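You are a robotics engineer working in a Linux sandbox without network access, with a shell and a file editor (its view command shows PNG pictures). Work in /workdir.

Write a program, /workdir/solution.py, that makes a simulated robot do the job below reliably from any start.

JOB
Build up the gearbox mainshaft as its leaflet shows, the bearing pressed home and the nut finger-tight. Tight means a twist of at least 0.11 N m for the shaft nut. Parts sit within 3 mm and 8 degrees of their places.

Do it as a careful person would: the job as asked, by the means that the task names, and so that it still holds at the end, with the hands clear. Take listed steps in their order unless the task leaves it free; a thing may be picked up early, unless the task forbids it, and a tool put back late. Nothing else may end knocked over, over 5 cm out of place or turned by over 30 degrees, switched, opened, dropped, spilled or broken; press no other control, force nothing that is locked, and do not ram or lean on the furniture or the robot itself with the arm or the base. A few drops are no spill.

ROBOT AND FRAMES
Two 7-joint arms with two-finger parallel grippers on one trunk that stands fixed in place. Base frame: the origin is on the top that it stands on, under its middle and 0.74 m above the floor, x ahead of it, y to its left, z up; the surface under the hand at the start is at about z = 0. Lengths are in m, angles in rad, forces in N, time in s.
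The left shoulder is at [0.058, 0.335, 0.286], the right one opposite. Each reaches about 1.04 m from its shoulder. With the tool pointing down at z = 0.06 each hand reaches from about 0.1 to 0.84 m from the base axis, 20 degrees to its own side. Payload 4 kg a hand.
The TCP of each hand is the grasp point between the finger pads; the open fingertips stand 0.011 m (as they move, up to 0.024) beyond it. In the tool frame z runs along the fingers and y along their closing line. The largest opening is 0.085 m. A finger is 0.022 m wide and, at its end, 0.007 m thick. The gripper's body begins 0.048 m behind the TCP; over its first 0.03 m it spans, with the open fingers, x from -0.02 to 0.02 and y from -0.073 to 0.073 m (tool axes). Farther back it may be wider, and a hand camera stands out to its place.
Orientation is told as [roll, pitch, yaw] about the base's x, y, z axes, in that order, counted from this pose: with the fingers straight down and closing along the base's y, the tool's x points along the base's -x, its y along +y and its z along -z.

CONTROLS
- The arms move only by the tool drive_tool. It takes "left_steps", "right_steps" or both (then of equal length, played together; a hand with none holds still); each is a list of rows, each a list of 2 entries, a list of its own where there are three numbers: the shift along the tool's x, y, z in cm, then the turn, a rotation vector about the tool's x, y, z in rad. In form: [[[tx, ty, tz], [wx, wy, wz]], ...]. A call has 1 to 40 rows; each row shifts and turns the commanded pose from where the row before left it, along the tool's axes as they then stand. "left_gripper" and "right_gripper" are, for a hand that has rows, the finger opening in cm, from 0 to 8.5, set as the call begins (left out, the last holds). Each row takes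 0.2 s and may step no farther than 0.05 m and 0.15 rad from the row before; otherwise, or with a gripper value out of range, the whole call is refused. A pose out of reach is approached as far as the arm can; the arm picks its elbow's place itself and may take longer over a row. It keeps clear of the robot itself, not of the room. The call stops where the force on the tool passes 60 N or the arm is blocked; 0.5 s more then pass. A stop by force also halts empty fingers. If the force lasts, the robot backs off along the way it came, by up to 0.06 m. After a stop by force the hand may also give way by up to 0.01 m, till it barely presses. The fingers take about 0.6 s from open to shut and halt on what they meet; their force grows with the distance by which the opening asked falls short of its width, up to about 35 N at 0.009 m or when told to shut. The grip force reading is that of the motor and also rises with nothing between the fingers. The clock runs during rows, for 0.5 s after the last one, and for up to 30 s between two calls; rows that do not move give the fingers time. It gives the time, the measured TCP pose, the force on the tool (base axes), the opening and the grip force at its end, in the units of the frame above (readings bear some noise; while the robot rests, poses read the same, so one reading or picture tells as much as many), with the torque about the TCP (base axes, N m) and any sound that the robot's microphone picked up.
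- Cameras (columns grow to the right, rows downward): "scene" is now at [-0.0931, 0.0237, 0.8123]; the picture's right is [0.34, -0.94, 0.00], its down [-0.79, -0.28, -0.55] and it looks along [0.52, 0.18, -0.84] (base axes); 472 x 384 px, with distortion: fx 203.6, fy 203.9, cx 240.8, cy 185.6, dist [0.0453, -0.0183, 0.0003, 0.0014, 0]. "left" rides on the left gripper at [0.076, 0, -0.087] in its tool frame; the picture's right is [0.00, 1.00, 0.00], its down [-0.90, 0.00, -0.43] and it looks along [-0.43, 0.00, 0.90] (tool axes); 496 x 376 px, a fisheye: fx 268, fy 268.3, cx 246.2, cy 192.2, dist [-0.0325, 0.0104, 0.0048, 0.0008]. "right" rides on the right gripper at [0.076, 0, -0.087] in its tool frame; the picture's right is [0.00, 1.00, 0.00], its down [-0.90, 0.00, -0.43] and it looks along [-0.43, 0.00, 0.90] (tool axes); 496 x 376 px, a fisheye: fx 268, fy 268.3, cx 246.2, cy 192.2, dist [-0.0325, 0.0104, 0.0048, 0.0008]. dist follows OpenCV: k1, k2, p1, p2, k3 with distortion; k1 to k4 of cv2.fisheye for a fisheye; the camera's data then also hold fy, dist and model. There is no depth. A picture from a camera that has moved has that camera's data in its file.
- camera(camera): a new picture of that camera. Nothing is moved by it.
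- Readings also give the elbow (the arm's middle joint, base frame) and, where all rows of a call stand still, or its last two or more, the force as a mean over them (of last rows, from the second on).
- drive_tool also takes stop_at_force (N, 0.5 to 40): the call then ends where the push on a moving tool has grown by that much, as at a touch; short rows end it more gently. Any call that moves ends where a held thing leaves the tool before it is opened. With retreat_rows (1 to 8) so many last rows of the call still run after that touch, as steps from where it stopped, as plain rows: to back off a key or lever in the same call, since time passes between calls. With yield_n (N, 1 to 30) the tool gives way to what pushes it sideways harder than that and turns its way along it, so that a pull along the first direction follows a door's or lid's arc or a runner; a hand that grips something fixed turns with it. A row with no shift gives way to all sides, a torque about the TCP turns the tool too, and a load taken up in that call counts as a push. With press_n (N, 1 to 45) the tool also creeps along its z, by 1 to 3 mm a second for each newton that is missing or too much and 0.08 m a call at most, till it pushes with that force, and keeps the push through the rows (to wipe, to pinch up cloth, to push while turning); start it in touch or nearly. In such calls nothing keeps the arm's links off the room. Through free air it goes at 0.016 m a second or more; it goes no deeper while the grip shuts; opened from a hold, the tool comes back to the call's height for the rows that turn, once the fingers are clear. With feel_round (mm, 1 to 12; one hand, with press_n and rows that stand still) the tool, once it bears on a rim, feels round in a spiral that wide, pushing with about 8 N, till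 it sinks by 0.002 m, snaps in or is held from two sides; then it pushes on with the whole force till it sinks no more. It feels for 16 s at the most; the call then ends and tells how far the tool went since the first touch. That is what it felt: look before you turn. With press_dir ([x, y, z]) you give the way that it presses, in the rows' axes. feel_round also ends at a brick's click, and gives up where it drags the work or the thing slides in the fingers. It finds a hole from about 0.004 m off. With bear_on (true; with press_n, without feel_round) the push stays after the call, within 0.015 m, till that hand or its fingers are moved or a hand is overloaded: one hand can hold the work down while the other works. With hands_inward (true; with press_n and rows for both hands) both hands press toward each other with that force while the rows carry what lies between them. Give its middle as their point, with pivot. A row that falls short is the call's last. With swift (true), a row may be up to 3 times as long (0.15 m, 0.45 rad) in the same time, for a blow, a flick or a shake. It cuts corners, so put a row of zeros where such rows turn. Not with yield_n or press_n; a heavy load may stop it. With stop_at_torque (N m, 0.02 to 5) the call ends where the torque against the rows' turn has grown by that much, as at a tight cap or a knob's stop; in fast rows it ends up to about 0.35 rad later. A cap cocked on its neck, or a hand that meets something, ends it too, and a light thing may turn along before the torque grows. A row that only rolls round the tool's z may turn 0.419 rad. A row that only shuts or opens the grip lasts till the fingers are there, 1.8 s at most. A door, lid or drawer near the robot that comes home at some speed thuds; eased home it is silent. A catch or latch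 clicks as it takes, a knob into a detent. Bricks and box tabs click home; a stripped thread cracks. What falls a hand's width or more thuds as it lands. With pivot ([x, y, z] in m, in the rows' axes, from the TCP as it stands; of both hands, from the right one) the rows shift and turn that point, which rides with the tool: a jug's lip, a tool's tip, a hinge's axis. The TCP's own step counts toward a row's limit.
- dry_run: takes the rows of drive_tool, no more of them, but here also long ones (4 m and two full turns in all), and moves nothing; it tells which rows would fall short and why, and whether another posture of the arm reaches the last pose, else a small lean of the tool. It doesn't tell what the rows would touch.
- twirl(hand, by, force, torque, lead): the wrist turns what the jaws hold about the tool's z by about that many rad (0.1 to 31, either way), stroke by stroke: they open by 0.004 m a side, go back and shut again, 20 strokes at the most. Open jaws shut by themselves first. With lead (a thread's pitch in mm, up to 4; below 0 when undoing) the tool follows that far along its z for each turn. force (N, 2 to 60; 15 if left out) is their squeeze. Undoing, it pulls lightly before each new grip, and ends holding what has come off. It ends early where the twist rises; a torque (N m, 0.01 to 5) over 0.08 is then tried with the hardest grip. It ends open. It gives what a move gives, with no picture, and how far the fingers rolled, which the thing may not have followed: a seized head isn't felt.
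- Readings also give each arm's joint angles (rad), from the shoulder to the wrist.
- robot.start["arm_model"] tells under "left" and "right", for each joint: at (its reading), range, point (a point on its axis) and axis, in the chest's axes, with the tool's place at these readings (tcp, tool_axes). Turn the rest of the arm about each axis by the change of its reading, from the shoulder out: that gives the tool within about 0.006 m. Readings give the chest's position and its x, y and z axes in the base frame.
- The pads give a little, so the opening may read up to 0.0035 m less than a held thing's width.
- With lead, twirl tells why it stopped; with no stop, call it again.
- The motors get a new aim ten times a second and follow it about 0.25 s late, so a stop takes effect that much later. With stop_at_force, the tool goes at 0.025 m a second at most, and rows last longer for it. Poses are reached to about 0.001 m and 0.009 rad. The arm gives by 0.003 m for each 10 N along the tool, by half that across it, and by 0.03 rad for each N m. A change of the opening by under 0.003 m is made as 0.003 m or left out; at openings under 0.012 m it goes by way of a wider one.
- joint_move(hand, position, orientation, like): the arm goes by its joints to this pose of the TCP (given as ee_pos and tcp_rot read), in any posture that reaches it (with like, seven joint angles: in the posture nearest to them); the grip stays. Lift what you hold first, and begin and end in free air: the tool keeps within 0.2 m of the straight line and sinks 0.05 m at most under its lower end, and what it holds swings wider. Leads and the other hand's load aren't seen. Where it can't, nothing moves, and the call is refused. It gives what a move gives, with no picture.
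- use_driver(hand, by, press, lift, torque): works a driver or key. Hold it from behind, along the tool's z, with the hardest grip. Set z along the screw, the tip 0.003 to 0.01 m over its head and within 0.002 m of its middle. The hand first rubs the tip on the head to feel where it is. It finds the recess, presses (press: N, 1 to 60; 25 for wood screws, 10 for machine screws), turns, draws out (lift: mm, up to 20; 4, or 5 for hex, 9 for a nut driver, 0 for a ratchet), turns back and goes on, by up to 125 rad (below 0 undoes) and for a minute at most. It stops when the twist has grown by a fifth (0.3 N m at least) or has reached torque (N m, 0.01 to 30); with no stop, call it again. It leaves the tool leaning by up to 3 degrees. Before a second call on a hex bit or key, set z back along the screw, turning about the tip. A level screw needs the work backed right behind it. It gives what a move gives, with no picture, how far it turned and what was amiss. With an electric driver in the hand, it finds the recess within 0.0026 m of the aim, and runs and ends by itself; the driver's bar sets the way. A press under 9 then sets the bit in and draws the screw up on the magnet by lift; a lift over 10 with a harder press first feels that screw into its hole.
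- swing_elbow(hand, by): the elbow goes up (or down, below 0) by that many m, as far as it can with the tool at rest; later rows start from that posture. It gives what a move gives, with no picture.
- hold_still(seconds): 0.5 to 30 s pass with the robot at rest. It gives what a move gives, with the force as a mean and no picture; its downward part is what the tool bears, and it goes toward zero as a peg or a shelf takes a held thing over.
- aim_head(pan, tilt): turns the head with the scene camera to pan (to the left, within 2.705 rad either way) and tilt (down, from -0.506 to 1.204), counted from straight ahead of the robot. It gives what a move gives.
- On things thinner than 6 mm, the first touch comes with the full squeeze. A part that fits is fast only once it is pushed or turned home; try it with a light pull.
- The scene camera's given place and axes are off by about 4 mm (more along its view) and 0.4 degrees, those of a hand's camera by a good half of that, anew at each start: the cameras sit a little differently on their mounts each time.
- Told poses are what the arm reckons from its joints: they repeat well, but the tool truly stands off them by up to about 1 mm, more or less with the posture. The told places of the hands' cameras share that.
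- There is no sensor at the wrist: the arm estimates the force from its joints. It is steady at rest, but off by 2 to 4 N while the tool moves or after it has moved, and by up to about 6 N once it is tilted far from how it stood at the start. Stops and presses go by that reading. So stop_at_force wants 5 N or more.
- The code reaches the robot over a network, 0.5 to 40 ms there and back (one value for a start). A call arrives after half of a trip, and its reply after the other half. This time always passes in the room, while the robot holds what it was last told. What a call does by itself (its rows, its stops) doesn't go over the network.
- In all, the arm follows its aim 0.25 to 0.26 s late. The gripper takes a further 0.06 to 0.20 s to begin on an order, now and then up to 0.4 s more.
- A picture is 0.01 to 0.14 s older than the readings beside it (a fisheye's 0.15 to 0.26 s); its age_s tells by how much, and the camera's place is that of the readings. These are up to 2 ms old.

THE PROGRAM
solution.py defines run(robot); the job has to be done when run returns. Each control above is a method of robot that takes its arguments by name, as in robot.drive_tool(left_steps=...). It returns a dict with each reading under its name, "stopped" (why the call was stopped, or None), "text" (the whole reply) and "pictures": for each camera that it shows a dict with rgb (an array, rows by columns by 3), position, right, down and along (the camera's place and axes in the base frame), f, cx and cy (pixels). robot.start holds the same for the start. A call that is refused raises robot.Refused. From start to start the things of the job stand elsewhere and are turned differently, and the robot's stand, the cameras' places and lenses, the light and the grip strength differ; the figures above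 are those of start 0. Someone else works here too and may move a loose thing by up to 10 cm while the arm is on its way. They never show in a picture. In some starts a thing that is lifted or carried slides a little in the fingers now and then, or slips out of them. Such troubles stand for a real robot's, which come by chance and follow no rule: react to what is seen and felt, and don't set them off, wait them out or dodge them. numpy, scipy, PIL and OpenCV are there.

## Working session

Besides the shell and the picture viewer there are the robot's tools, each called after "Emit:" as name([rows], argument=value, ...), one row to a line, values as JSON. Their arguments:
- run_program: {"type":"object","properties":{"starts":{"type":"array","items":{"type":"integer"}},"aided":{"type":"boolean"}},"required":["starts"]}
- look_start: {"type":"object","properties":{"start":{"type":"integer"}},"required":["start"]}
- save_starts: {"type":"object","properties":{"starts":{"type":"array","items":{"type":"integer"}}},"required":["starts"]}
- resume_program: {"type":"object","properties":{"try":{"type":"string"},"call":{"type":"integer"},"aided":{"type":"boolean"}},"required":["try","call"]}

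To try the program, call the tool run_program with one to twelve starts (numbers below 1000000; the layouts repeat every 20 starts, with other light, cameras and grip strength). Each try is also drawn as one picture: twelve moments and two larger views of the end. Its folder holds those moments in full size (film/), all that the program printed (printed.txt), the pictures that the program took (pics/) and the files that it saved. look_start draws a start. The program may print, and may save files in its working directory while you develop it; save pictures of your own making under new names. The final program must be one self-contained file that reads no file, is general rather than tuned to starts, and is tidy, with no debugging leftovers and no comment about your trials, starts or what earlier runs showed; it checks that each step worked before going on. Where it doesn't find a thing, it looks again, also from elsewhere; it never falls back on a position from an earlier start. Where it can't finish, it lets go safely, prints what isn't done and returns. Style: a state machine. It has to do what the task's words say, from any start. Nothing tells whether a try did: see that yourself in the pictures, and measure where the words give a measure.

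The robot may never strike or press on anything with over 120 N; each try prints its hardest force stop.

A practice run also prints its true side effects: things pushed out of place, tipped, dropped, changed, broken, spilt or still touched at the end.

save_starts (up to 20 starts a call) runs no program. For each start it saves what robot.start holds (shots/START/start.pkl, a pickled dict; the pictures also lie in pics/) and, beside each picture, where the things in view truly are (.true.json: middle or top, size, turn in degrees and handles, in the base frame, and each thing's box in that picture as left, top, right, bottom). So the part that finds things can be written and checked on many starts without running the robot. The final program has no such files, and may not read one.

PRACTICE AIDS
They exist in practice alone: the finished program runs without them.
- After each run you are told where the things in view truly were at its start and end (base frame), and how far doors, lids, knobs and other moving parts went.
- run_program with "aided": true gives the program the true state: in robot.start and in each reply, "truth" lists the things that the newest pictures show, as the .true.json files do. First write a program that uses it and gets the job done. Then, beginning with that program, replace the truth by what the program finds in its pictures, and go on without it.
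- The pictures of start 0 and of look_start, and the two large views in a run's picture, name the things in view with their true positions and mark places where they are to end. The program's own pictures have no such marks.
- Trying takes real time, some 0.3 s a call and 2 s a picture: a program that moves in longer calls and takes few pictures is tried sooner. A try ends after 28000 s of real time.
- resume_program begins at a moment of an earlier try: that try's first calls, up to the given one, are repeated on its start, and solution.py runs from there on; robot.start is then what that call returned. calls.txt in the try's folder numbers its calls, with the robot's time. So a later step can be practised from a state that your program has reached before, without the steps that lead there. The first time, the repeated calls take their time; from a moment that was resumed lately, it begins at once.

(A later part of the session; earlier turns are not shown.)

```bash
cd /workdir; sed -n 1,420p solution.py
```

```text
"""Builds up the gearbox mainshaft as its leaflet shows."""
from collections import namedtuple
from contextlib import suppress
from copy import copy
from functools import cached_property
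from itertools import product

import cv2
import numpy as np
from scipy.spatial.transform import Rotation

UP = np.array([0.0, 0.0, 1.0])
TOOL_AT_REST = np.diag([-1.0, 1.0, -1.0])
HAND_CAMERA = np.array([0.076, 0.0, -0.087])
HAND_CAMERA_AXES = np.array([[0.0, 1.0, 0.0], [-0.9026, 0.0, -0.4305], [-0.4305, 0.0, 0.9026]]).T
WRIST_TO_TCP = 0.309
MAT_TOP, PLATE_TOP, SHAFT_TOP, TALLEST = 0.012, 0.03, 0.196, 0.27
CARRY_HEIGHT, LOWEST_OVER_SHAFT, LOWEST_ELBOW, FARTHEST_BEHIND_MAT = 0.25, 0.153, 0.42, 0.3
WIDE_OPEN, PRESS_OPENING = 0.085, 0.019
NUT_PITCH, NUT_TURN, NUT_TWIST = 1.5, 37.0, 0.25
LYING, STEEPEST_LEANS = 0.35, (-0.85, 1.0)
MAT_TINT = (-0.32, -0.21)
BARRED, EDGE_UNIT = 500, 4096


def unit(v):
    return v / np.linalg.norm(v)


def apart(a, b):
    """The distance of places as seen from above."""
    return np.linalg.norm(a[..., :2] - b[..., :2], axis=-1)


def wrap(angle, period=2 * np.pi):
    return (angle + period / 2) % period - period / 2


def rotation(vector):
    return Rotation.from_rotvec(vector).as_matrix()


def rotation_vector(matrix):
    return Rotation.from_matrix(matrix).as_rotvec()


def swing(start, end):
    """The shortest rotation vector that takes one direction to another."""
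    axis = np.cross(start, end)
    size = np.linalg.norm(axis)
    return axis * np.arctan2(size, start @ end) / max(size, 1e-12)


def tool_axes(heading, tilt=0.0):
    """Fingers down, camera toward heading; tilt swings the fingers to the camera's side."""
    return rotation(UP * heading) @ np.diag([1.0, -1.0, -1.0]) @ rotation([0.0, tilt, 0.0])


def split_axes(axes):
    """The heading of a tool's camera, and the swing of its fingers from straight down."""
    lean = swing(-UP, axes[:, 2])
    x = rotation(-lean) @ axes[:, 0]
    return np.arctan2(x[1], x[0]), lean


def fingertip(opening):
    """How far the fingertips stand beyond the TCP."""
    return np.sqrt(0.0567 ** 2 - (opening / 2 - 0.0055) ** 2) - 0.0323


def sample(image, pixels):
    """Reads an image at any array of (column, row); outside it reads 0."""
    flat = pixels.reshape(-1, 2).astype(np.float32)
    padded = np.concatenate([flat, np.zeros((-len(flat) % 1024, 2), np.float32)]).reshape(-1, 1024, 2)
    values = cv2.remap(image, padded, None, cv2.INTER_LINEAR).reshape((-1,) + image.shape[2:])
    return values[:len(flat)].reshape(pixels.shape[:-1] + image.shape[2:])


def blur(image, sigma):
    return cv2.GaussianBlur(image, (0, 0), sigma)


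def disc(radius):
    span = np.arange(-int(radius), int(radius) + 1)
    return (np.hypot(span, span[:, None]) <= radius + 0.3).astype(np.uint8)


def largest_patch(mask):
    count, labels = cv2.connectedComponents(np.uint8(mask))
    return labels == 1 + np.argmax(np.bincount(labels.ravel(), minlength=count + 1)[1:])


def tint(rgb):
    """Redness and blueness against green, and brightness, all as logarithms."""
    red, green, blue = np.moveaxis(np.log(rgb + 4), -1, 0)
    return np.stack([red - green, blue - green, (red + green + blue) / 3], -1)


def camera_axes(picture):
    left, _, right = np.linalg.svd(np.array([picture["right"], picture["down"], picture["along"]], float).T)
    return left @ right


class View:
    """A picture with its camera's geometry; tool is the pose of the hand that carries the camera."""

    def __init__(self, picture, origin, axes, tool=None):
        self.rgb = np.asarray(picture["rgb"], np.float32)
        self.origin, self.axes, self.tool = np.asarray(origin, float), axes, tool
        self.focus = np.float32([picture["f"], picture["fy"]])
        self.middle = np.float32([picture["cx"], picture["cy"]])
        self.lens, self.fisheye = [float(k) for k in picture["dist"]], picture["model"] == "fisheye"

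    def project(self, points):
        local = (points - self.origin).astype(np.float32) @ self.axes.astype(np.float32)
        off = np.sqrt(local[..., 0] ** 2 + local[..., 1] ** 2) + 1e-9
        k = self.lens
        if self.fisheye:
            angle = np.arctan2(off, local[..., 2])
            square = angle ** 2
            radius = angle * (1 + square * (k[0] + square * (k[1] + square * (k[2] + square * k[3]))))
        else:
            slope = np.minimum(off / np.maximum(local[..., 2], 1e-6), 1.7)
            radius = slope * (1 + slope ** 2 * (k[0] + slope ** 2 * k[1]))
        return local[..., :2] * (radius / off)[..., None] * self.focus + self.middle

    def from_hand(self):
        """The same view, told in the axes of the tool."""
        view, (position, axes) = copy(self), self.tool
        view.origin, view.axes = (self.origin - position) @ axes, axes.T @ self.axes
        return view

    def shows(self, points):
        """Whether points lie well inside the picture and not behind the open gripper."""
        inside = np.abs(self.project(points) - self.middle) < (225, 168)
        position, axes = self.tool
        eye, ray = (self.origin - position) @ axes, (points - self.origin) @ axes
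        crossing = eye + ray * ((0.011 - eye[0]) / np.minimum(ray[..., :1], -1e-6))
        hidden = (crossing[..., 2] < 0.02) & (np.abs(crossing[..., 1]) > 0.027) | (crossing[..., 2] < -0.022)
        return inside.all(-1) & ~hidden

    @cached_property
    def edges(self):
        """Strength and doubled direction of the colour edges at twice the picture's size: sharp and blurred."""
        image = blur(cv2.resize(np.sqrt(self.rgb + 8), None, fx=2, fy=2, interpolation=cv2.INTER_CUBIC), 1.0)
        across, down = cv2.Sobel(image, cv2.CV_32F, 1, 0), cv2.Sobel(image, cv2.CV_32F, 0, 1)
        xx, yy, xy = (np.einsum("ijk,ijk->ij", a, b) for a, b in ((across, across), (down, down), (across, down)))
        energy = xx + yy
        scale = 0.3 * energy + blur(energy, 4) + 6 * np.median(energy[::4, ::4]) + 1e-3
        sharp = np.dstack([xx - yy, 2 * xy]) * (EDGE_UNIT / scale[..., None])
        return np.int16(sharp), np.int16(blur(sharp, 1.6))

    def follows(self, lines, coarse=False):
        """How well each piece of these polylines runs along an edge: near 1 on one, below 0 across one."""
        pixels = 2 * self.project(lines) + 0.5
        step = np.diff(pixels, axis=-2)
        edge = sample(self.edges[coarse], pixels[..., :-1, :] + step / 2) / np.float32(EDGE_UNIT)
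        x, y = step[..., 0], step[..., 1]
        return np.tanh((edge[..., 0] * (y * y - x * x) - 2 * edge[..., 1] * x * y) / (x * x + y * y + 1e-6))

    @cached_property
    def ground(self):
        """Three layers: where the picture shows bare mat or bench, where bare mat, and how bright the ground is."""
        colour = tint(blur(self.rgb, 0.8))
        red, blue, light = np.moveaxis(colour, -1, 0)
        lit, masks = light > np.percentile(light, 75) - 1.1, []
        green = lit & (red < -0.2) & (blue < 0.05)
        cast = np.median(colour[green, :2], 0) - MAT_TINT if green.sum() > 2000 else 0.0
        wooden = lit & (np.abs(colour[..., :2] - cast - (0.25, -0.5)) < (0.2, 0.3)).all(-1)
        for guess, spread in ((green, (0.13, 0.12)), (wooden, (0.12, 0.19))):
            usual = np.median(colour[guess], 0) if guess.sum() > 2000 else np.full(3, 9.0)
            mask = fitting = lit & (np.hypot((red - usual[0]) / spread[0], (blue - usual[1]) / spread[1]) < 1)
            for _ in range(2):
                share = fitting.astype(np.float32)
                level = blur(light * share, 9) / (blur(share, 9) + 1e-3)
                fitting = mask & (light - level > -0.24) & (light - level < 0.2)
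            fitting = cv2.morphologyEx(fitting.astype(np.uint8), cv2.MORPH_OPEN, disc(2))
            _, labels, sizes, _ = cv2.connectedComponentsWithStats(fitting, connectivity=4)
            masks.append(fitting * (sizes[labels, cv2.CC_STAT_AREA] > 1500))
        bare = np.float32(masks[0] | masks[1])
        weight = bare + np.float32(1e-3)
        return np.dstack([bare, masks[0], blur(light * weight, 20) / blur(weight, 20)]).astype(np.float32)


def pairwise(items):
    return zip(items, items[1:])


def ring(radius, z=0.0, count=24):
    """A closed polyline round the z axis; the radius is a number or a function of the angle."""
    angle = np.linspace(0, 2 * np.pi, count + 1)
    radius = radius(angle) if callable(radius) else radius
    return np.stack([radius * np.cos(angle), radius * np.sin(angle), z + 0 * angle], -1)


def circle(radius, depth=0.0, weight=1.0):
    """A rim, in mm: its exact line, a line that holds at any turn, and the weights of the two."""
    return ring(radius, -depth, 48), ring(radius, -depth, 20), weight, weight


def toothed(root, tip, teeth, depth=0.0, weight=1.0, narrow=0.0):
    def radius(angle):
        return middle + (tip - middle) * np.clip(30 / teeth * (np.cos(teeth * angle) - narrow), -1, 1)

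    middle = (root + tip) / 2
    exact = ring(radius, -depth, max(6 * teeth, 96))
    return exact, ring(middle, -depth, 36), weight, weight * (-0.7 if tip - root > 2 else 1)


def hexagon(flats):
    exact = ring(lambda a: flats / 2 / np.cos(a % (np.pi / 3) - np.pi / 6), 0, 48)
    return exact, ring(0.52 * flats, 0, 20), 1.0, 1.0


def edge(start, end):
    line = np.linspace(start, end, 12)[1:-1]
    return line, line, 1.0, 1.0


class Outline:
    """Rims strung into one polyline, with a weight for each piece of it."""

    def __init__(self, rims):
        self.lines, self.weights = [], []
        self.main_rims = [rim[0] / 1000 for rim in rims if rim[2] >= 1]
        for coarse in (0, 1):
            lines = [rim[coarse] for rim in rims]
            weights = np.concatenate([np.r_[np.full(len(line) - 1, rim[2 + coarse] / (len(line) - 1)), 0]
                                      for line, rim in zip(lines, rims)])[:-1]
            self.lines.append(np.vstack(lines) / 1000)
            self.weights.append(weights / np.abs(weights).sum())

    def match(self, views, tops, axes, coarse=False):
        """The mean match over the views, for each of many poses."""
        axes, matches = np.broadcast_to(axes, (len(tops), 3, 3)), []
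        for batch in (slice(first, first + 200) for first in range(0, len(tops), 200)):
            lines = tops[batch, None] + self.lines[coarse] @ np.swapaxes(axes[batch], 1, 2)
            matches.append(np.mean([view.follows(lines, coarse) @ self.weights[coarse] for view in views], 0))
        return np.concatenate(matches)

    def unevenness(self, views, top, axes):
        """How far the match of the weakest main rim falls below that of them all."""
        matches = [np.mean([view.follows(top + rim @ axes.T) for view in views]) for rim in self.main_rims]
        return np.mean(matches) - min(matches)


class Kind:
    """A kind of part. Sizes are given in mm; its poses are those of the middle of its top face.

    face is a radius at which that face shows its colour, least the merit that a close look has to reach,
    period the turn (degrees) after which it looks the same, perch how high it may lie on its like,
    bite how far the fingers take it from the top, sides from how many sides they can,
    drums its cylinders (radius, depth from, depth to).
    """

    def __init__(self, name, radius, height, face, colour, least, rims,
                 period=0, perch=0, bite=13, sides=24, drums=None):
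        self.name, self.radius, self.height, self.face = name, radius / 1000, height / 1000, face / 1000
        self.outline, self.period, self.colour, self.sides = Outline(rims), np.radians(period), colour, sides
        self.least, self.perch, self.bite = least, perch / 1000, min(bite, height - 1) / 1000
        self.drums = np.array(drums or [(radius, 0, height)]) / 1000
        self.grip, self.opening = 2 * self.drums[0, 0], 2 * self.radius + 0.013
        widening, length = (self.drums[-1] - self.drums[0])[:2]
        self.lying_tilt = np.pi / 2 + np.arctan2(widening, length)
        rims = [(radius, depth) for radius, *depths in self.drums for depth in depths]
        self.hull = np.vstack([ring(r - 0.002, -depth, 12)[1:] for r, depth in rims + [(self.face, self.height)]])
        self.body = np.vstack([ring(r - 0.003, -depth, 12)[1:] for r, depth in rims])

    @cached_property
    def lengthwise(self):
        """The part on its side, as it is to fingers that close on its two ends."""
        half, radius = 500 * self.height, 1000 * self.radius
        return Kind(self.name, half, 2 * radius, half, self.colour, 0.0, [circle(half)], bite=radius + 3, sides=2)

    def see_through(self, views, tops, axes):
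        """The share of bare ground that shows where the part would be; yellow metal may pass for the bench's wood."""
        points = tops[:, None] + self.body @ np.swapaxes(axes, -1, -2)
        layer = int(self.colour in (BRASS, GOLD, BRONZE))
        return np.mean([sample(view.ground, view.project(points))[..., layer] for view in views], (0, 2))

    def match_lying(self, views, tops, axes, coarse):
        """The match of a part on its side: the ends and flanks of its drums have to show, and its teeth as stripes."""
        axis, half_ring, scores = axes[:, None, :, 2], ring(1.0, count=20)[:11], []
        for view, (radius, *depths) in product(views, self.drums):
            side = np.cross(axis, tops[:, None] - view.origin)
            side /= np.linalg.norm(side, axis=-1, keepdims=True)
            near_half = half_ring[:, :1] * side + half_ring[:, 1:2] * np.cross(axis, side)
            arcs = tops[:, None] + radius * near_half - np.linspace(*depths, 6)[:, None, None, None] * axis
            ends = view.follows(arcs[[0, -1]], coarse).mean(2)
            stripes = view.follows(np.moveaxis(arcs, 0, 2), coarse).mean(2).T
            rims = np.vstack([ends, stripes[[0, -1]]])
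            scores.append(0.6 * rims.mean(0, keepdims=True) + 0.7 * stripes[1:-1].mean(0) if self in GEARS else rims)
        scores = np.reshape(scores, (len(views), -1, len(tops))).mean(0)
        return (scores.mean(0) + scores.min(0)) / 2


STEEL, BRASS, GOLD, BRONZE, RED = (0.01, -0.05), (0.05, -0.16), (0.13, -0.32), (0.12, -0.45), (0.72, -0.08)
SPLINES, DOGS = toothed(8.8, 10.3, 6), toothed(14.5, 17.4, 6, 0, 0.8, narrow=0.28)
COLLAR = Kind("thrust collar", 16, 6, 13.5, STEEL, 0.34, [circle(10.8), circle(16)], perch=7)
BUSH = Kind("bronze bush", 13, 15, 11.7, BRONZE, 0.2, [circle(10.6), circle(12.8), circle(13, 15, 0.4)])
GOLDEN = Kind("large golden gear", 29, 14, 20, GOLD, 0.25,
              [circle(13.3, 0, 0.3), circle(15), circle(18.3, 0, 0.3), circle(22.2, 0, 0.5), toothed(25.6, 29.5, 27)],
              period=360 / 27)
BLACK = Kind("black gear", 26, 14, 16, STEEL, 0.25,
             [circle(13.3, 1, 0.3), circle(15), circle(17.8, 0, 0.4), circle(19.2, 0, 0.4), toothed(22.4, 26.2, 24)],
             period=15)
DOUBLE = Kind("double sliding gear", 25, 34, 12.4, STEEL, 0.0,
              [SPLINES, DOGS, toothed(17.6, 20.8, 18, 4, 0.6), toothed(21.5, 25.2, 22, 20)],
              period=180, drums=[(20.7, 4, 14), (24.7, 20, 30)])
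UPTURNED_DOUBLE = Kind("double sliding gear", 25, 34, 12.4, STEEL, 0.0,
                       [SPLINES, DOGS, toothed(21.5, 25.2, 22, 4, 1.6)],
                       period=180, drums=[(24.7, 4, 14), (20.7, 20, 30)])
SMALL = Kind("small splined gear", 19, 14, 13, STEEL, 0.4, [SPLINES, toothed(15.3, 19.3, 16)], period=180)
BEARING = Kind("ball bearing", 21, 11, 14.3, RED, 0.3, [circle(7.7), circle(10.9), circle(17.6), circle(21.1)])
SLEEVE = Kind("seal sleeve", 11.5, 10, 9.6, STEEL, 0.25,
              [circle(6, 0, -0.3), circle(8.1), circle(11.4), circle(11.5, 10, 0.4)])
NUT = Kind("shaft nut", 12, 11, 8.8, BRASS, 0.33, [circle(6.3), circle(7.3, 0, 0.3), hexagon(21.6)],
           period=60, bite=7, sides=6)
UPTURNED_NUT = copy(NUT)
SPLINED, UPTURNED = (DOUBLE, SMALL), (UPTURNED_DOUBLE, UPTURNED_NUT)
GEARS, DISCS = (GOLDEN, DOUBLE, BLACK, SMALL), (GOLDEN, BLACK, BEARING)
OTHER_WAY_UP = {DOUBLE: UPTURNED_DOUBLE, NUT: UPTURNED_NUT, UPTURNED_NUT: NUT}
TIP = Outline([circle(6), circle(7.5, 14, 0.5), circle(6, 14, 0.25)])
PLATE = Outline([edge(*ends) for ends in pairwise(ring(52 * 2 ** 0.5, -170, 8)[[1, 3, 5, 7, 1]])])
PAD = np.array([[8.95, 50.5, 0.6], [8.95, 50.6, 9.6], [8.95, 42.5, 9.6], [-10.15, 42.5, 9.6], [-10.15, 42.25, -18.4]])
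OPEN_PADS = Outline([edge(*ends) for side in (-1, 1) for ends in pairwise(PAD * [1, side, 1])])


def climb(merit, start, spread, rounds=8, count=90):
    """The values near start with the most merit; merit takes many rows of values at once."""
    random, free = np.random.default_rng(0), np.array(spread) > 0
    best = np.array(start, float)
    mean, shape = best[free], np.diag(np.array(spread)[free])
    for _ in range(rounds):
        rows = np.tile(best, (count, 1))
        rows[1:, free] = mean + random.normal(size=(count - 1, len(mean))) @ shape
        merits = merit(rows)
        elite = rows[np.argsort(-merits)[:count // 6]]
        best, mean = elite[0], elite[:, free].mean(0)
        shape = np.linalg.cholesky(0.25 * shape.T @ shape + np.cov(elite[:, free].T)).T
    return best, merits.max()


def lattice(reach, step, size=2):
    span = np.arange(-int(reach / step), int(reach / step) + 1) * step
    points = np.stack(np.meshgrid(*[span] * size), -1).reshape(-1, size)
    return points[np.linalg.norm(points, axis=1) <= reach]


def find_eye(pictures):
    """Where a hand's camera truly sits, from the open pads in its pictures."""
    mean = dict(pictures[0], rgb=np.mean([picture["rgb"] for picture in pictures], 0))
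    view = View(mean, HAND_CAMERA, HAND_CAMERA_AXES)
    shifts = lattice(0.011, 0.0008, 3)
    start = shifts[OPEN_PADS.match([view], shifts, np.eye(3), True).argmax()]
    return HAND_CAMERA - climb(lambda rows: OPEN_PADS.match([view], rows, np.eye(3)), start, [0.0006] * 3)[0]


class Slab:
    """A flat rectangle that parts lie on or lean against: the mat, or the plate of the shaft's stand."""

    def __init__(self, centre, half, turn, base, top):
        self.centre, self.half, self.axes = np.r_[centre[:2], 0.0], half, rotation(UP * turn)
        self.top, self.thickness = top, top - base

    def margins(self, points):
        return np.moveaxis(np.abs((points - self.centre) @ self.axes[:, :2]) - self.half, -1, 0)

    def off(self, points):
        """How far points lie outside the edge; below 0 inside it."""
        return np.maximum(*self.margins(points))

    def outward(self, point):
        """The way out over the edge that is nearest to a point."""
        way = self.axes[:, np.argmax(self.margins(point))]
        return way * np.sign(way @ (point - self.centre))

    def propping(self, kind, spots):
        """For each spot, the lean of a part there that rests on the edge and on the ground beside it."""
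        off, tilt = self.off(spots), 0.3
        for _ in range(6):
            run = off - kind.height / 2 * np.sin(tilt) + kind.radius * np.cos(tilt)
            tilt = np.minimum(np.arctan2(self.thickness, run), 1.0)
        return np.cross(UP, self.outward(spots.mean(0))) * tilt[:, None]

    def unpropped(self, kind, tops, axis):
        """How far the underside of a leaning part is from lying on the edge."""
        feet = tops - kind.height * axis
        outward, off = self.outward(feet[0]), self.off(feet)
        height = feet[:, 2] + off * (axis @ outward) / axis[:, 2] - self.top
        return (np.abs(height) + kind.radius * np.abs(axis @ np.cross(UP, outward))
                + np.maximum(np.abs(off) - kind.radius, 0.0) + (axis @ outward < 0.15))


class Bench:
    """What a survey shows from above: the mat, where things stand, how high they may be, and which are new."""
    STEP, LEVELS = 0.002, (0.012, 0.022, 0.034, 0.05, 0.07, 0.095, 0.125, 0.16, 0.21)

    def __init__(self, views, known):
        self.views, self.plate = views, None
        middle = np.mean([view.origin[1] for view in views])
        self.cells = np.stack(np.meshgrid(np.arange(-0.06, 0.8, self.STEP), middle + np.arange(-0.7, 0.7, self.STEP),
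                                          MAT_TOP, indexing="ij"), -1)[:, :, 0]
        seen = np.array([view.shows(self.cells) for view in views])
        bare, mat = np.moveaxis([sample(view.ground, view.project(self.cells)) for view in views], -1, 0)[:2] * seen
        self.clutter = (1 - (bare.max(0) + bare.sum(0) / np.maximum(seen.sum(0), 1)) / 2).astype(np.float32)
        self.surveyed = seen.any(0)
        green = np.uint8((mat.max(0) > 0.5) & ((bare - mat).max(0) < 0.5))
        points = self.cells[largest_patch(cv2.morphologyEx(green, cv2.MORPH_OPEN, disc(3)))]
        centre, size, turn = cv2.minAreaRect(np.float32(1000 * points[:, :2]))
        self.mat = Slab(np.array(centre) / 1000, np.array(size) / 2000 + 0.001, np.radians(turn), 0.0, MAT_TOP)
        self.floors, self.novelty = MAT_TOP * (self.mat.off(self.cells) < 0), np.zeros_like(self.clutter)
        if known:
            self.novelty[known.plate.off(self.cells) < 0.005] = 0.25
            was_bare = known.under(cv2.dilate(known.clutter, disc(2)), self.cells) < 0.45
            self.novelty[(self.clutter > 0.6) & was_bare & self.surveyed] = 1.0
        self.heights = np.full(self.cells.shape[:2], TALLEST, np.float32)
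        for view in views:
            self.carve(view)
```

```bash
cd /workdir; sed -n 420,900p solution.py
```

```text
    def carve(self, view):
        """Nothing stands as high as a point through which the bare ground is seen."""
        for level in self.LEVELS:
            unknown = self.heights > level
            points = self.cells[unknown] + UP * (level - MAT_TOP)
            clear = view.shows(points) & (sample(view.ground, view.project(points))[:, 0] > 0.5)
            self.heights[unknown] = np.where(clear, level * (level > MAT_TOP), self.heights[unknown])

    def remove(self, part):
        """Takes a part off the maps; a peg that it was perched on stays."""
        emptied = self.around(part.centre, part.kind.radius + 0.004) & (self.heights < TALLEST)
        self.heights[emptied] = self.surveyed[emptied] = self.novelty[:] = 0
        self.clutter[emptied] = 0.5 * (part.gap(part.top[None], part.axes[None])[0] > 0.004)

    def around(self, place, radius):
        return apart(self.cells, place) < radius

    def under(self, layer, points):
        """The values of a map at the cells under these points."""
        row, column = (np.clip((points[..., i] - self.cells[0, 0, i]) / self.STEP + 0.5, 0, layer.shape[i] - 1)
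                       for i in (0, 1))
        return layer[row.astype(int), column.astype(int)]

    def floor(self, points):
        return self.under(self.floors, points)

    def add_plate(self, shaft, turn):
        self.plate = Slab(shaft, 0.051, turn, MAT_TOP, PLATE_TOP)
        self.floors[self.plate.off(self.cells) < 0] = PLATE_TOP

    def views_of(self, place):
        """The nearest views of a place, without those in which something stands in the way."""
        showing = [view for view in self.views if view.shows(place)]
        showing.sort(key=lambda view: np.linalg.norm(view.origin - place))
        around = place + np.vstack([ring(0.02), ring(0.035)])
        bare = [sample(view.ground, view.project(around))[:, 0].mean() for view in showing]
        return [view for view, share in zip(showing, bare) if share >= 0.7 * max(bare) - 0.1][:3]

    def remoteness(self, points):
        """A penalty for places far from the mat, where the parts of other kits lie."""
        return 3 * np.maximum(self.mat.off(points) - 0.15, 0.0)

    def roundness(self, radius):
        """How much each cell looks like the middle of a free-standing thing of this radius."""
        inner, outer = (np.float32(disc(r / self.STEP)) for r in (radius, radius + 0.008))
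        body, both = (cv2.filter2D(self.clutter, -1, kernel) for kernel in (inner, outer))
        return (body / inner.sum() - (both - body) / (outer.sum() - inner.sum())) * self.surveyed

    def places(self, kind, count):
        """The places that look most like a part of this kind."""
        score = self.roundness(kind.radius) + blur(self.novelty, 0.4 * kind.radius / self.STEP)
        score -= self.remoteness(self.cells)
        stands_free = (self.heights > 0) & (self.heights < TALLEST)
        likely = (score > 0.06) & (self.cells[..., 0] < self.mat.centre[0] + FARTHEST_BEHIND_MAT + 0.07 * stands_free)
        tops = self.cells[likely] + UP * (self.floor(self.cells[likely]) + kind.height - MAT_TOP)[:, None]
        total, weight = np.zeros(len(tops)), np.full(len(tops), 0.3)
        for view in self.views:
            shown = view.shows(tops)
            if shown.any():
                total[shown] += kind.outline.match([view], tops[shown], np.eye(3), True)
                weight[shown] += 1
        score[likely] += 1.5 * np.maximum(total / weight, 0.0)
        peaks = likely & (score == cv2.dilate(score, disc(7)))
        return self.cells[peaks][np.argsort(-score[peaks])[:count]]


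def find_stand(bench, guess):
    """The place of the shaft's tip, the turn of its plate and their match, from the plate's outline."""
    def merits(rows, coarse=False):
        tips = np.c_[rows[:, :2], np.full(len(rows), SHAFT_TOP)]
        return PLATE.match(views, tips, rotation(rows[:, 2:] * UP), coarse)

    views = bench.views_of(np.r_[guess[:2], MAT_TOP]) or bench.views
    rows = np.array([[*place, turn] for place in guess[:2] + lattice(0.012, 0.003)
                     for turn in np.arange(-7, 8) * np.pi / 30])
    fits = [climb(merits, row, [0.002, 0.002, 0.03]) for row in rows[np.argsort(-merits(rows, True))[:4]]]
    row, merit = max(fits, key=lambda fit: fit[1])
    return np.r_[row[:2], SHAFT_TOP], row[2], merit


def find_tip(views, guess):
    """The middle of the shaft's end face, and its match."""
    def merits(rows, coarse=False):
        return TIP.match(views, rows, np.eye(3), coarse) - 30 * np.abs(rows[:, 2] - SHAFT_TOP)

    spots = np.r_[guess[:2], SHAFT_TOP] + lattice(0.007, 0.001, 3)
    return climb(merits, spots[merits(spots, True).argmax()], [0.0005, 0.0005, 0.001])


def match_on_shaft(kind, view, shaft, foot):
    """How well a view shows a part on the shaft with its foot at about a height."""
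    tops = [shaft + [*shift, foot + rise + kind.height - SHAFT_TOP]
            for shift in lattice(0.001, 0.001) for rise in np.arange(-2, 4) * 0.001]
    return max(kind.outline.match([view], np.array(tops), rotation(turn * UP)).max()
               for turn in np.arange(0, kind.period + 1e-6, 0.045))


def pose_axes(values):
    """Axes from rows of lean about x, lean about y and turn."""
    return rotation(values * [1, 1, 0]) @ rotation(values * UP)


class Sighting:
    """The pose of a part that fits some views best, searched for round a place."""

    def __init__(self, kind, views, bench, place, reach):
        self.kind, self.views, self.bench = kind, views, bench
        self.slab = min(bench.mat, bench.plate, key=lambda slab: abs(slab.off(place)))
        self.step = np.mean([np.linalg.norm(view.origin - place) for view in views]) / 130
        self.spots = np.c_[place[:2] + lattice(reach, self.step), np.zeros(len(lattice(reach, self.step)))]
        self.novelty = min(2 * bench.under(bench.novelty, place + ring(0.5 * kind.radius)).mean(), 1.0)
        self.least = kind.least * (1 - 0.5 * self.novelty)
        starts = [self.scan([np.zeros(3)], 1, lift) for lift in {0.0, kind.perch}]
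        starts.append(self.scan(np.vstack([ring(tilt, count=12)[1:] for tilt in (0.22, 0.44, 0.7)]), 2))
        if abs(self.slab.off(place)) < kind.radius + reach:
            starts.append(self.scan([self.slab.propping(kind, self.spots)], 1))
        if kind not in (COLLAR, *UPTURNED) and (kind not in DISCS or self.novelty > 0.2):
            starts.append(self.scan(ring(kind.lying_tilt, count=24)[1:], 2))
        fits = [self.refine(row) for row in np.vstack(starts)]
        self.merit, values = max(((merit - self.doubt(row), row) for row, merit in fits), key=lambda fit: fit[0])
        self.top, self.axes, self.tilt = values[:3], pose_axes(values[3:]), np.linalg.norm(values[3:5])
        self.centre = self.top - kind.height / 2 * self.axes[:, 2]
        self.promise = self.merit + 0.4 * self.novelty - bench.remoteness(self.centre)

    def stood_at(self, spot):
        """The same part, upright on a spot."""
        part = copy(self)
        part.top, part.centre = spot + UP * self.kind.height, spot + UP * self.kind.height / 2
        part.axes, part.tilt = np.eye(3), 0.0
        return part

    def flipped(self):
        """The same part, told from its other end."""
        part = copy(self)
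        part.kind = OTHER_WAY_UP.get(self.kind, self.kind)
        part.top, part.axes, part.tilt = 2 * self.centre - self.top, self.axes * [1, -1, -1], np.pi - self.tilt
        return part

    def by_its_ends(self):
        """The same lying part, told as an upright one with its length for a width."""
        part, across = copy(self), unit(np.cross(self.axes[:, 2], UP))
        part.kind, part.tilt = self.kind.lengthwise, 0.0
        part.axes = np.column_stack([across, self.axes[:, 2], np.cross(across, self.axes[:, 2])])
        part.top = self.centre + self.kind.radius * part.axes[:, 2]
        return part

    @property
    def lying(self):
        return self.axes[2, 2] < LYING

    def looks_round(self):
        """Whether the outline fits about as well once it is turned by half its period."""
        fitted, turned = (self.kind.outline.match(self.views, self.top[None], self.axes @ rotation(turn * UP))[0]
                          for turn in (0.0, self.kind.period / 2))
        return fitted - turned < 0.07

    def faces(self, view):
        """Whether a view shows enough of the part's top to tell its pose."""
        return not self.lying and self.axes[:, 2] @ unit(view.origin - self.top) > 0.45

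    def vanished(self, view):
        """Whether a view shows next to none of the part's edges, or bare ground in its stead."""
        pose = [view], self.top[None], self.axes[None]
        return self.faces(view) and self.kind.outline.match(*pose)[0] < 0.12 or self.kind.see_through(*pose)[0] > 0.6

    def gap(self, tops, axes):
        """How far a part's lowest point is above the ground."""
        hull = tops[:, None] + self.kind.hull @ np.swapaxes(axes, -1, -2)
        return (hull[..., 2] - self.bench.floor(hull)).min(1) - 0.002 * np.hypot(*axes[:, :2, 2].T)

    def merits(self, rows, coarse=False):
        kind, tops, axes = self.kind, rows[:, :3], pose_axes(rows[:, 3:])
        gap, axis = self.gap(tops, axes), axes[:, :, 2]
        afloat = np.maximum(np.maximum(-gap, gap - kind.perch) - self.step / 2, 0.0)
        misfit = 20 * afloat + kind.radius / 0.04 * kind.see_through(self.views, tops, axes)
        if axis[0, 2] < LYING:
            misfit += 0.3 * np.abs(axis[:, 2] - np.cos(kind.lying_tilt))
            return kind.match_lying(self.views, tops, axes, coarse) - misfit
        if rows[0, 3:5].any():
            most = 0.15 if kind.radius < 0.017 and self.novelty < 0.2 else 0.07
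            misfit += np.clip(20 * (self.slab.unpropped(kind, tops, axis) - 0.0015), 0.0, most)
        facing = np.mean([axis @ unit(view.origin - tops[0]) for view in self.views], 0)
        return kind.outline.match(self.views, tops, axes, coarse) - misfit - np.maximum(0.35 - facing, 0.0) * 3

    def scan(self, leans, count, lift=0.0):
        """The best few poses at rest on the spots, one for each lean."""
        best = []
        for lean in leans:
            rows = np.c_[self.spots, lean + 0 * self.spots]
            axes = pose_axes(rows[:, 3:])
            rows[:, :3] += self.kind.height / 2 * axes[:, :, 2]
            rows[:, 2] += lift - self.gap(rows[:, :3], axes)
            merits = self.merits(rows, True)
            best.append((merits.max(), rows[merits.argmax()]))
        return [row for _, row in sorted(best, key=lambda start: -start[0])[:count]]

    def refine(self, row):
        lean = 0.05 * row[3:5].any()
        spread = np.array([self.step / 2, self.step / 2, 0.0015, lean, lean, 0.0])
        row, _ = climb(lambda rows: self.merits(rows, True), row, spread, 4)
        if self.kind.period:
            turns = np.arange(0, self.kind.period, min(self.kind.period / 6, 0.04))
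            rows = row + np.outer(turns, [0, 0, 0, 0, 0, 1])
            row, spread[5] = rows[self.merits(rows).argmax()], 0.04
        return climb(self.merits, row, 0.7 * spread)

    def doubt(self, row):
        """What speaks against a pose besides its edges: a rim that is missing, a bright bore, the colour, a crowd."""
        kind, axes, colour = self.kind, pose_axes(row[3:]), self.kind.colour

        def seen(layer, radius, depth=0.0, plane=axes):
            points = row[:3] - depth * axes[:, 2] + ring(radius) @ plane.T
            return np.array([sample(getattr(view, layer), view.project(points)) for view in self.views])

        if axes[2, 2] < LYING:
            skin = seen("rgb", 0.3 * kind.height, kind.height / 2, np.eye(3))
            doubt = (0.02 if kind in DISCS else 0.2) - 0.12 * self.novelty
            halo = seen("ground", np.hypot(kind.radius, kind.height / 2) + 0.004, kind.height / 2, np.eye(3))
            colour = STEEL if kind is BEARING else colour
        else:
            skin = seen("rgb", kind.face)
            halo = np.maximum(*[seen("ground", kind.radius + 0.005, depth) for depth in (0.0, kind.height)])
            glow = np.mean(tint(seen("rgb", 0.003).mean(1))[:, 2] - halo[..., 2].mean(1))
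            doubt = 0.6 * kind.outline.unevenness(self.views, row[:3], axes)
            if self.bench.floor(row[:3]) == PLATE_TOP:
                halo = np.maximum(halo, 0.6)
            elif not kind.perch:
                doubt += 0.5 * max(glow + 0.2, 0.0)
        off_colour = np.linalg.norm(tint(skin.mean(1)).mean(0)[:2] - colour)
        allowed = 0.035 + 40 * self.step + 0.25 * np.linalg.norm(colour) + 0.1 * (1 - axes[2, 2])
        doubt += 1.5 * max(off_colour - allowed, 0.0)
        return doubt + 0.25 * (1 - halo[..., 0].mean())


class Arm:
    """One arm with its gripper and camera. Every move starts from the measured pose."""

    def __init__(self, robot, side):
        self.robot, self.side, self.sign = robot, side, 1 if side == "left" else -1
        model = robot.start["arm_model"][side]
        self.shoulder = np.array(model["point"][1]) + robot.start["chest position"]
        self.roll_sense = np.sign(model["axis"][6][2])
        self.eye, self.open_pictures, self.farthest = HAND_CAMERA, [], np.inf
        self.read(robot.start)

    def read(self, reply):
        self.reply = reply
        self.position = np.array(reply[self.side + "_ee_pos"])
        turn = Rotation.from_euler("xyz", reply[self.side + "_tcp_rot"]).as_matrix()
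        self.axes = turn @ TOOL_AT_REST
        self.opening = reply[self.side + "_finger_gap"]
        self.joints = reply[self.side + "_joint angles"]
        self.roll = self.roll_sense * self.joints[6]

    def look(self):
        reply = self.robot.camera(camera=self.side)
        picture = reply["pictures"][self.side]
        if self.opening > WIDE_OPEN - 0.001 and len(self.open_pictures) < 5:
            self.open_pictures.append(picture)
            self.eye = find_eye(self.open_pictures)
        tool = self.position, self.axes
        return View(picture, self.position + self.axes @ self.eye, self.axes @ HAND_CAMERA_AXES, tool)

    def polar(self, position, axes):
        """Bearing, distance and height of the wrist from the shoulder."""
        wrist = position - WRIST_TO_TCP * axes[:, 2] - self.shoulder
        return np.array([np.arctan2(wrist[1], wrist[0]), np.hypot(wrist[0], wrist[1]), wrist[2]])

    def roll_at(self, position, axes):
        return wrap(split_axes(axes)[0] - self.polar(position, axes)[0])

    def reaches(self, position, axes):
        """Whether a pose is in easy reach, without the arm wrapping round the trunk."""
        bearing, out, height = self.polar(position, axes)
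        wrist = position - WRIST_TO_TCP * axes[:, 2]
        return (0.258 < np.hypot(out, height) < 0.715 and out > 0.165 and abs(bearing) < 1.9
                and wrist[0] + self.sign * wrist[1] > 0.05 and abs(self.roll_at(position, axes)) < 2.5)

    def wound_up(self):
        """Whether the joints of the shoulder have turned far against each other."""
        return abs(self.joints[0] + self.sign * self.polar(self.position, self.axes)[0]) > 1.3

    def unwind(self, position, axes):
        """Goes by the joints to a pose, in the plain posture with the elbow up."""
        plain = [-self.sign * self.polar(position, axes)[0], 0.4, 0.0, 1.4, 0.0, 1.35, 0.0]
        orientation = Rotation.from_matrix(axes @ TOOL_AT_REST).as_euler("xyz")
        with suppress(self.robot.Refused):
            self.read(self.robot.joint_move(hand=self.side, position=position.tolist(),
                                            orientation=orientation.tolist(), like=plain))

    def within_reach(self, position, nearest, farthest):
        """The place drawn in or pushed out until its distance from the shoulder suits."""
        offset = (position - self.shoulder) * [1, 1, 0]
        return position - offset + unit(offset) * np.clip(np.linalg.norm(offset), nearest, farthest)

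    def line(self, position, axes, step=0.04, start=None):
        """Poses along a straight line."""
        origin, origin_axes = start or (self.position, self.axes)
        turn = rotation_vector(axes @ origin_axes.T)
        count = int(max(np.linalg.norm(position - origin) / step, np.linalg.norm(turn) / 0.13)) + 1
        return [(origin + s * (position - origin), rotation(s * turn) @ origin_axes)
                for s in np.arange(1, count + 1) / count]

    def arc(self, start, end):
        """Poses along a way round the shoulder on which the wrist does not wind up."""
        first, last = (np.r_[self.polar(p, a)[:2], p[2], self.roll_at(p, a), split_axes(a)[1]] for p, a in (start, end))
        first[3] = self.roll + wrap(first[3] - self.roll)
        for count in range(1, 80):
            poses = []
            for bearing, out, height, roll, *lean in np.linspace(first, last, count + 1):
                a = rotation(lean) @ tool_axes(bearing + roll)
                p = self.shoulder + out * np.array([np.cos(bearing), np.sin(bearing), 0.0]) + WRIST_TO_TCP * a[:, 2]
                poses.append((np.r_[p[:2], height], a))
            if all(np.linalg.norm(q - p) < 0.045 and np.trace(a.T @ b) > 1 + 2 * np.cos(0.14)
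                   for (p, a), (q, b) in pairwise(poses)):
                break
        return poses[1:]

    def route(self, position, axes, height):
        """Poses that go up to a height, across without swinging out to the wall, and down."""
        first, last = (np.r_[p[:2], max(p[2], height)] for p in (self.position, position))
        bounds = max(self.farthest, first[0], last[0]), np.inf, np.inf
        across = [(np.minimum(p, bounds), a) for p, a in self.arc((first, self.axes), (last, axes))]
        return self.line(first, self.axes) + across + self.line(position, axes, start=(last, axes))

    def steps(self, poses):
        rows = [[(100 * a.T @ (q - p)).tolist(), rotation_vector(a.T @ b).tolist()]
                for (p, a), (q, b) in pairwise([(self.position, self.axes)] + poses)]
        return {self.side + "_steps": rows}

    def can_play(self, poses):
        sparse = poses[::-(len(poses) // 40 + 1)][::-1]
        try:
            return "fall short" not in self.robot.dry_run(**self.steps(sparse))["text"]
        except self.robot.Refused:
            return False

    def drive(self, poses, opening=None, **options):
        """Plays the poses; returns whether the last one was reached."""
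        if opening is not None:
            options[self.side + "_gripper"] = 100 * float(np.clip(opening, 0.0, WIDE_OPEN))
        for first in range(0, len(poses), 38):
            played = self.line(*poses[first], 0.048) + poses[first + 1:first + 38]
            self.read(self.robot.drive_tool(**self.steps(played), **options))
            if self.reply["stopped"] or "out of reach" in self.reply["text"]:
                return False
        return True

    def sweep(self, poses, **options):
        """Plays a way through free air; if the tool leans, in stages after which a sunken elbow is raised."""
        stage = 6 if any(axes[2, 2] > -0.94 for _, axes in poses) else len(poses)
        for first in range(0, len(poses), stage):
            if not self.drive(poses[first:first + stage], **options):
                return False
            sunk = LOWEST_ELBOW - self.reply[self.side + "_elbow"][2]
            if sunk > 0:
                with suppress(self.robot.Refused):
                    self.read(self.robot.swing_elbow(hand=self.side, by=sunk + 0.1))
        return True

    def move(self, position, axes, step=0.04, **options):
        """Goes straight to a pose and lets the arm come to rest."""
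        return self.drive(self.line(position, axes, step) + [(position, axes)], **options)

    def go_over(self, position, axes):
        """Goes to a pose high over the bench, with the fingers wide open."""
        return self.drive(self.route(position, axes, position[2]) + [(position, axes)], opening=WIDE_OPEN)

    def feel(self, position, axes, force=6):
        """Goes slowly to a pose, but no farther than to a touch."""
        return self.drive(self.line(position, axes, 0.004), stop_at_force=force)

    def twirl(self, angle):
        """Turns the held nut along its thread; returns how far it turned and whether the twist stopped it."""
        self.read(self.robot.twirl(hand=self.side, by=angle, lead=NUT_PITCH * np.sign(angle), torque=NUT_TWIST))
        return self.reply["fingers rolled"], "twist" in (self.reply["stopped"] or "")

    def wait(self, rows=2, **options):
        self.drive([(self.position, self.axes)] * rows, **options)


Grasp = namedtuple("Grasp", "position axes hover opening part clearance")


def hand_points(opening):
    """Points on the fingers, the gripper's body, the camera and the wrist, in tool axes."""
    tip, inner = fingertip(opening), opening / 2
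    flanks = [(0.011, inner + thickness, tip - back) for thickness, back in
              ((0.0, 0.0), (0.004, 0.0), (0.008, 0.0), (0.0, 0.01), (0.009, 0.01), (0.013, 0.02))]
    flanks += [(0.016, inner + 0.022, tip - 0.035), (0.02, 0.02, -0.048)]
    flanks += [(0.02, max(inner + 0.03, 0.06), z) for z in (-0.048, -0.063, -0.078)]
    points = [(x, side * y, z) for width, y, z in flanks for side in (-1, 1) for x in (-width, 0.0, width)]
    points += [(x, y, z) for x in (0.05, 0.076, 0.1) for y in (-0.024, 0.0, 0.024) for z in (-0.075, -0.11)]
    return np.vstack([points] + [ring(0.046, z, 10)[1:] for z in np.arange(-0.3, -0.07, 0.03)])


class Clearance:
    """Rates poses of a hand by how near they come to what may stand on the bench."""

    def __init__(self, bench, shaft, spared=None):
        heights = np.maximum(bench.heights, np.float32(0.022) * (bench.clutter > 0.35))
        margins = bench.plate.margins(bench.cells)
        on_plate = margins.max(0) < 0.003
        heights[on_plate] = (PLATE_TOP + 0.006) * (margins.min(0)[on_plate] > -0.02)
        if spared:
            heights[bench.around(spared.centre, spared.kind.radius + 0.005) & (heights < TALLEST)] = 0.0
        along_edge = np.abs(bench.mat.off(bench.cells)) < 0.005
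        heights[along_edge] = cv2.morphologyEx(heights, cv2.MORPH_OPEN, disc(2))[along_edge]
        heights[bench.around(shaft, 0.031)] = SHAFT_TOP + 0.004
        self.bench, self.shaft = bench, shaft
        self.maps = np.dstack([cv2.dilate(heights, disc(cells)) for cells in (0, 2, 5)])

    def cost(self, positions, axes, opening):
        points = positions[:, None] + hand_points(opening) @ np.swapaxes(axes, 1, 2)
        heights = self.bench.under(self.maps, points)
        depths = np.clip((heights - points[..., 2:]) / 0.01, 0.0, 1.0) * (heights > 0)
        sunk = np.maximum(self.bench.floor(points) - points[..., 2], 0.0).max(1)
        at_shaft = (apart(points, self.shaft) < 0.02) & (points[..., 2] < SHAFT_TOP + 0.004)
        at_wall = points[..., 0] > self.bench.mat.centre[0] + FARTHEST_BEHIND_MAT + 0.12
        return depths.sum(1) @ (1.0, 0.25, 0.05) + 10000 * sunk + 2 * BARRED * (at_shaft | at_wall).any(1)

    def route(self, arm, position, axes):
        """A way to a pose that passes over everything tall."""
        poses = arm.route(position, axes, CARRY_HEIGHT)
        under = np.array([p + ring(0.06, count=8) for p, _ in poses])
        behind_mat = under[..., 0] > self.bench.mat.centre[0] + 0.15
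        tall = behind_mat & (self.bench.under(self.maps[..., 2], under) >= TALLEST)
        return arm.route(position, axes, TALLEST + 0.045) if tall.any() else poses


class Hold:
    """How a part sits in a hand: its top's place in tool axes, the tool's tilt against its axis, and its turn."""

    def __init__(self, kind, top, tilt, turn):
        self.kind, self.top, self.tilt, self.turn = kind, top, tilt, turn
        self.foot = top - kind.height * np.array([np.sin(tilt), 0.0, -np.cos(tilt)])

    @classmethod
    def after_closing(cls, part, position, axes):
        """The hold once the pads have centred a part and squared it up."""
        local = axes.T @ part.axes
        tilt = np.arctan2(local[0, 2], -local[2, 2])
        upright = tool_axes(0.0, tilt) @ local
        top = axes.T @ (part.top - position) * [1, 0, 1]
        return cls(part.kind, top, tilt, np.arctan2(upright[1, 0], upright[0, 0]))

    def remeasured(self, views):
        """The hold as the hand's own pictures show it, and their match."""
        views, believed = [view.from_hand() for view in views], np.r_[self.top, self.tilt, self.turn]

        def merits(rows, coarse=False):
            axes = rotation(-rows[:, 3:4] * [0, 1, 0]) @ tool_axes(0.0) @ rotation(rows[:, 4:] * UP)
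            change = np.linalg.norm((rows - believed) / (0.005, 0.004, 0.01, 0.15, 1.0), axis=1)
            beyond_pads = np.maximum(rows[:, 2] + 0.002 - fingertip(self.kind.grip), 0.0)
            match = self.kind.outline.match(views, rows[:, :3], axes, coarse)
            return match - 0.15 * np.tanh(change) - 100 * beyond_pads

        slides = believed + [[x, 0.0, z, tilt, 0.0] for x, z in lattice(0.014, 0.0015)
                             for tilt in np.arange(-3, 4) * 0.2]
        fits = []
        for start in (believed, *slides[np.argsort(-merits(slides, True))[:3]]):
            start, _ = climb(lambda rows: merits(rows, True), start, [0.001, 0.0003, 0.001, 0.05, 0.0], 4)
            fits.append(climb(merits, start, [0.0005, 0.0003, 0.0007, 0.03, 0.06 * bool(self.kind.period)]))
        values, match = max(fits, key=lambda fit: fit[1])
        return Hold(self.kind, values[:3], *values[3:]), match

    def pose(self, foot, heading):
        """The pose of the tool that has the part upright with its foot at a place."""
        axes = tool_axes(heading, self.tilt)
        return foot - axes @ self.foot, axes

    def resting(self, spot, heading):
        """The pose of the tool that puts the part down: to stand, or on its side if it is upside down."""
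        kind, lean = self.kind, np.clip(self.tilt, *STEEPEST_LEANS)
        if kind in UPTURNED:
            lean = self.tilt - np.sign(self.tilt) * kind.lying_tilt
        axes = tool_axes(heading, lean)
        depth = -((kind.hull + kind.height / 2 * UP) @ rotation([0.0, self.tilt - lean, 0.0])[2]).min()
        return spot + depth * UP - axes @ (self.top + self.foot) / 2, axes
```

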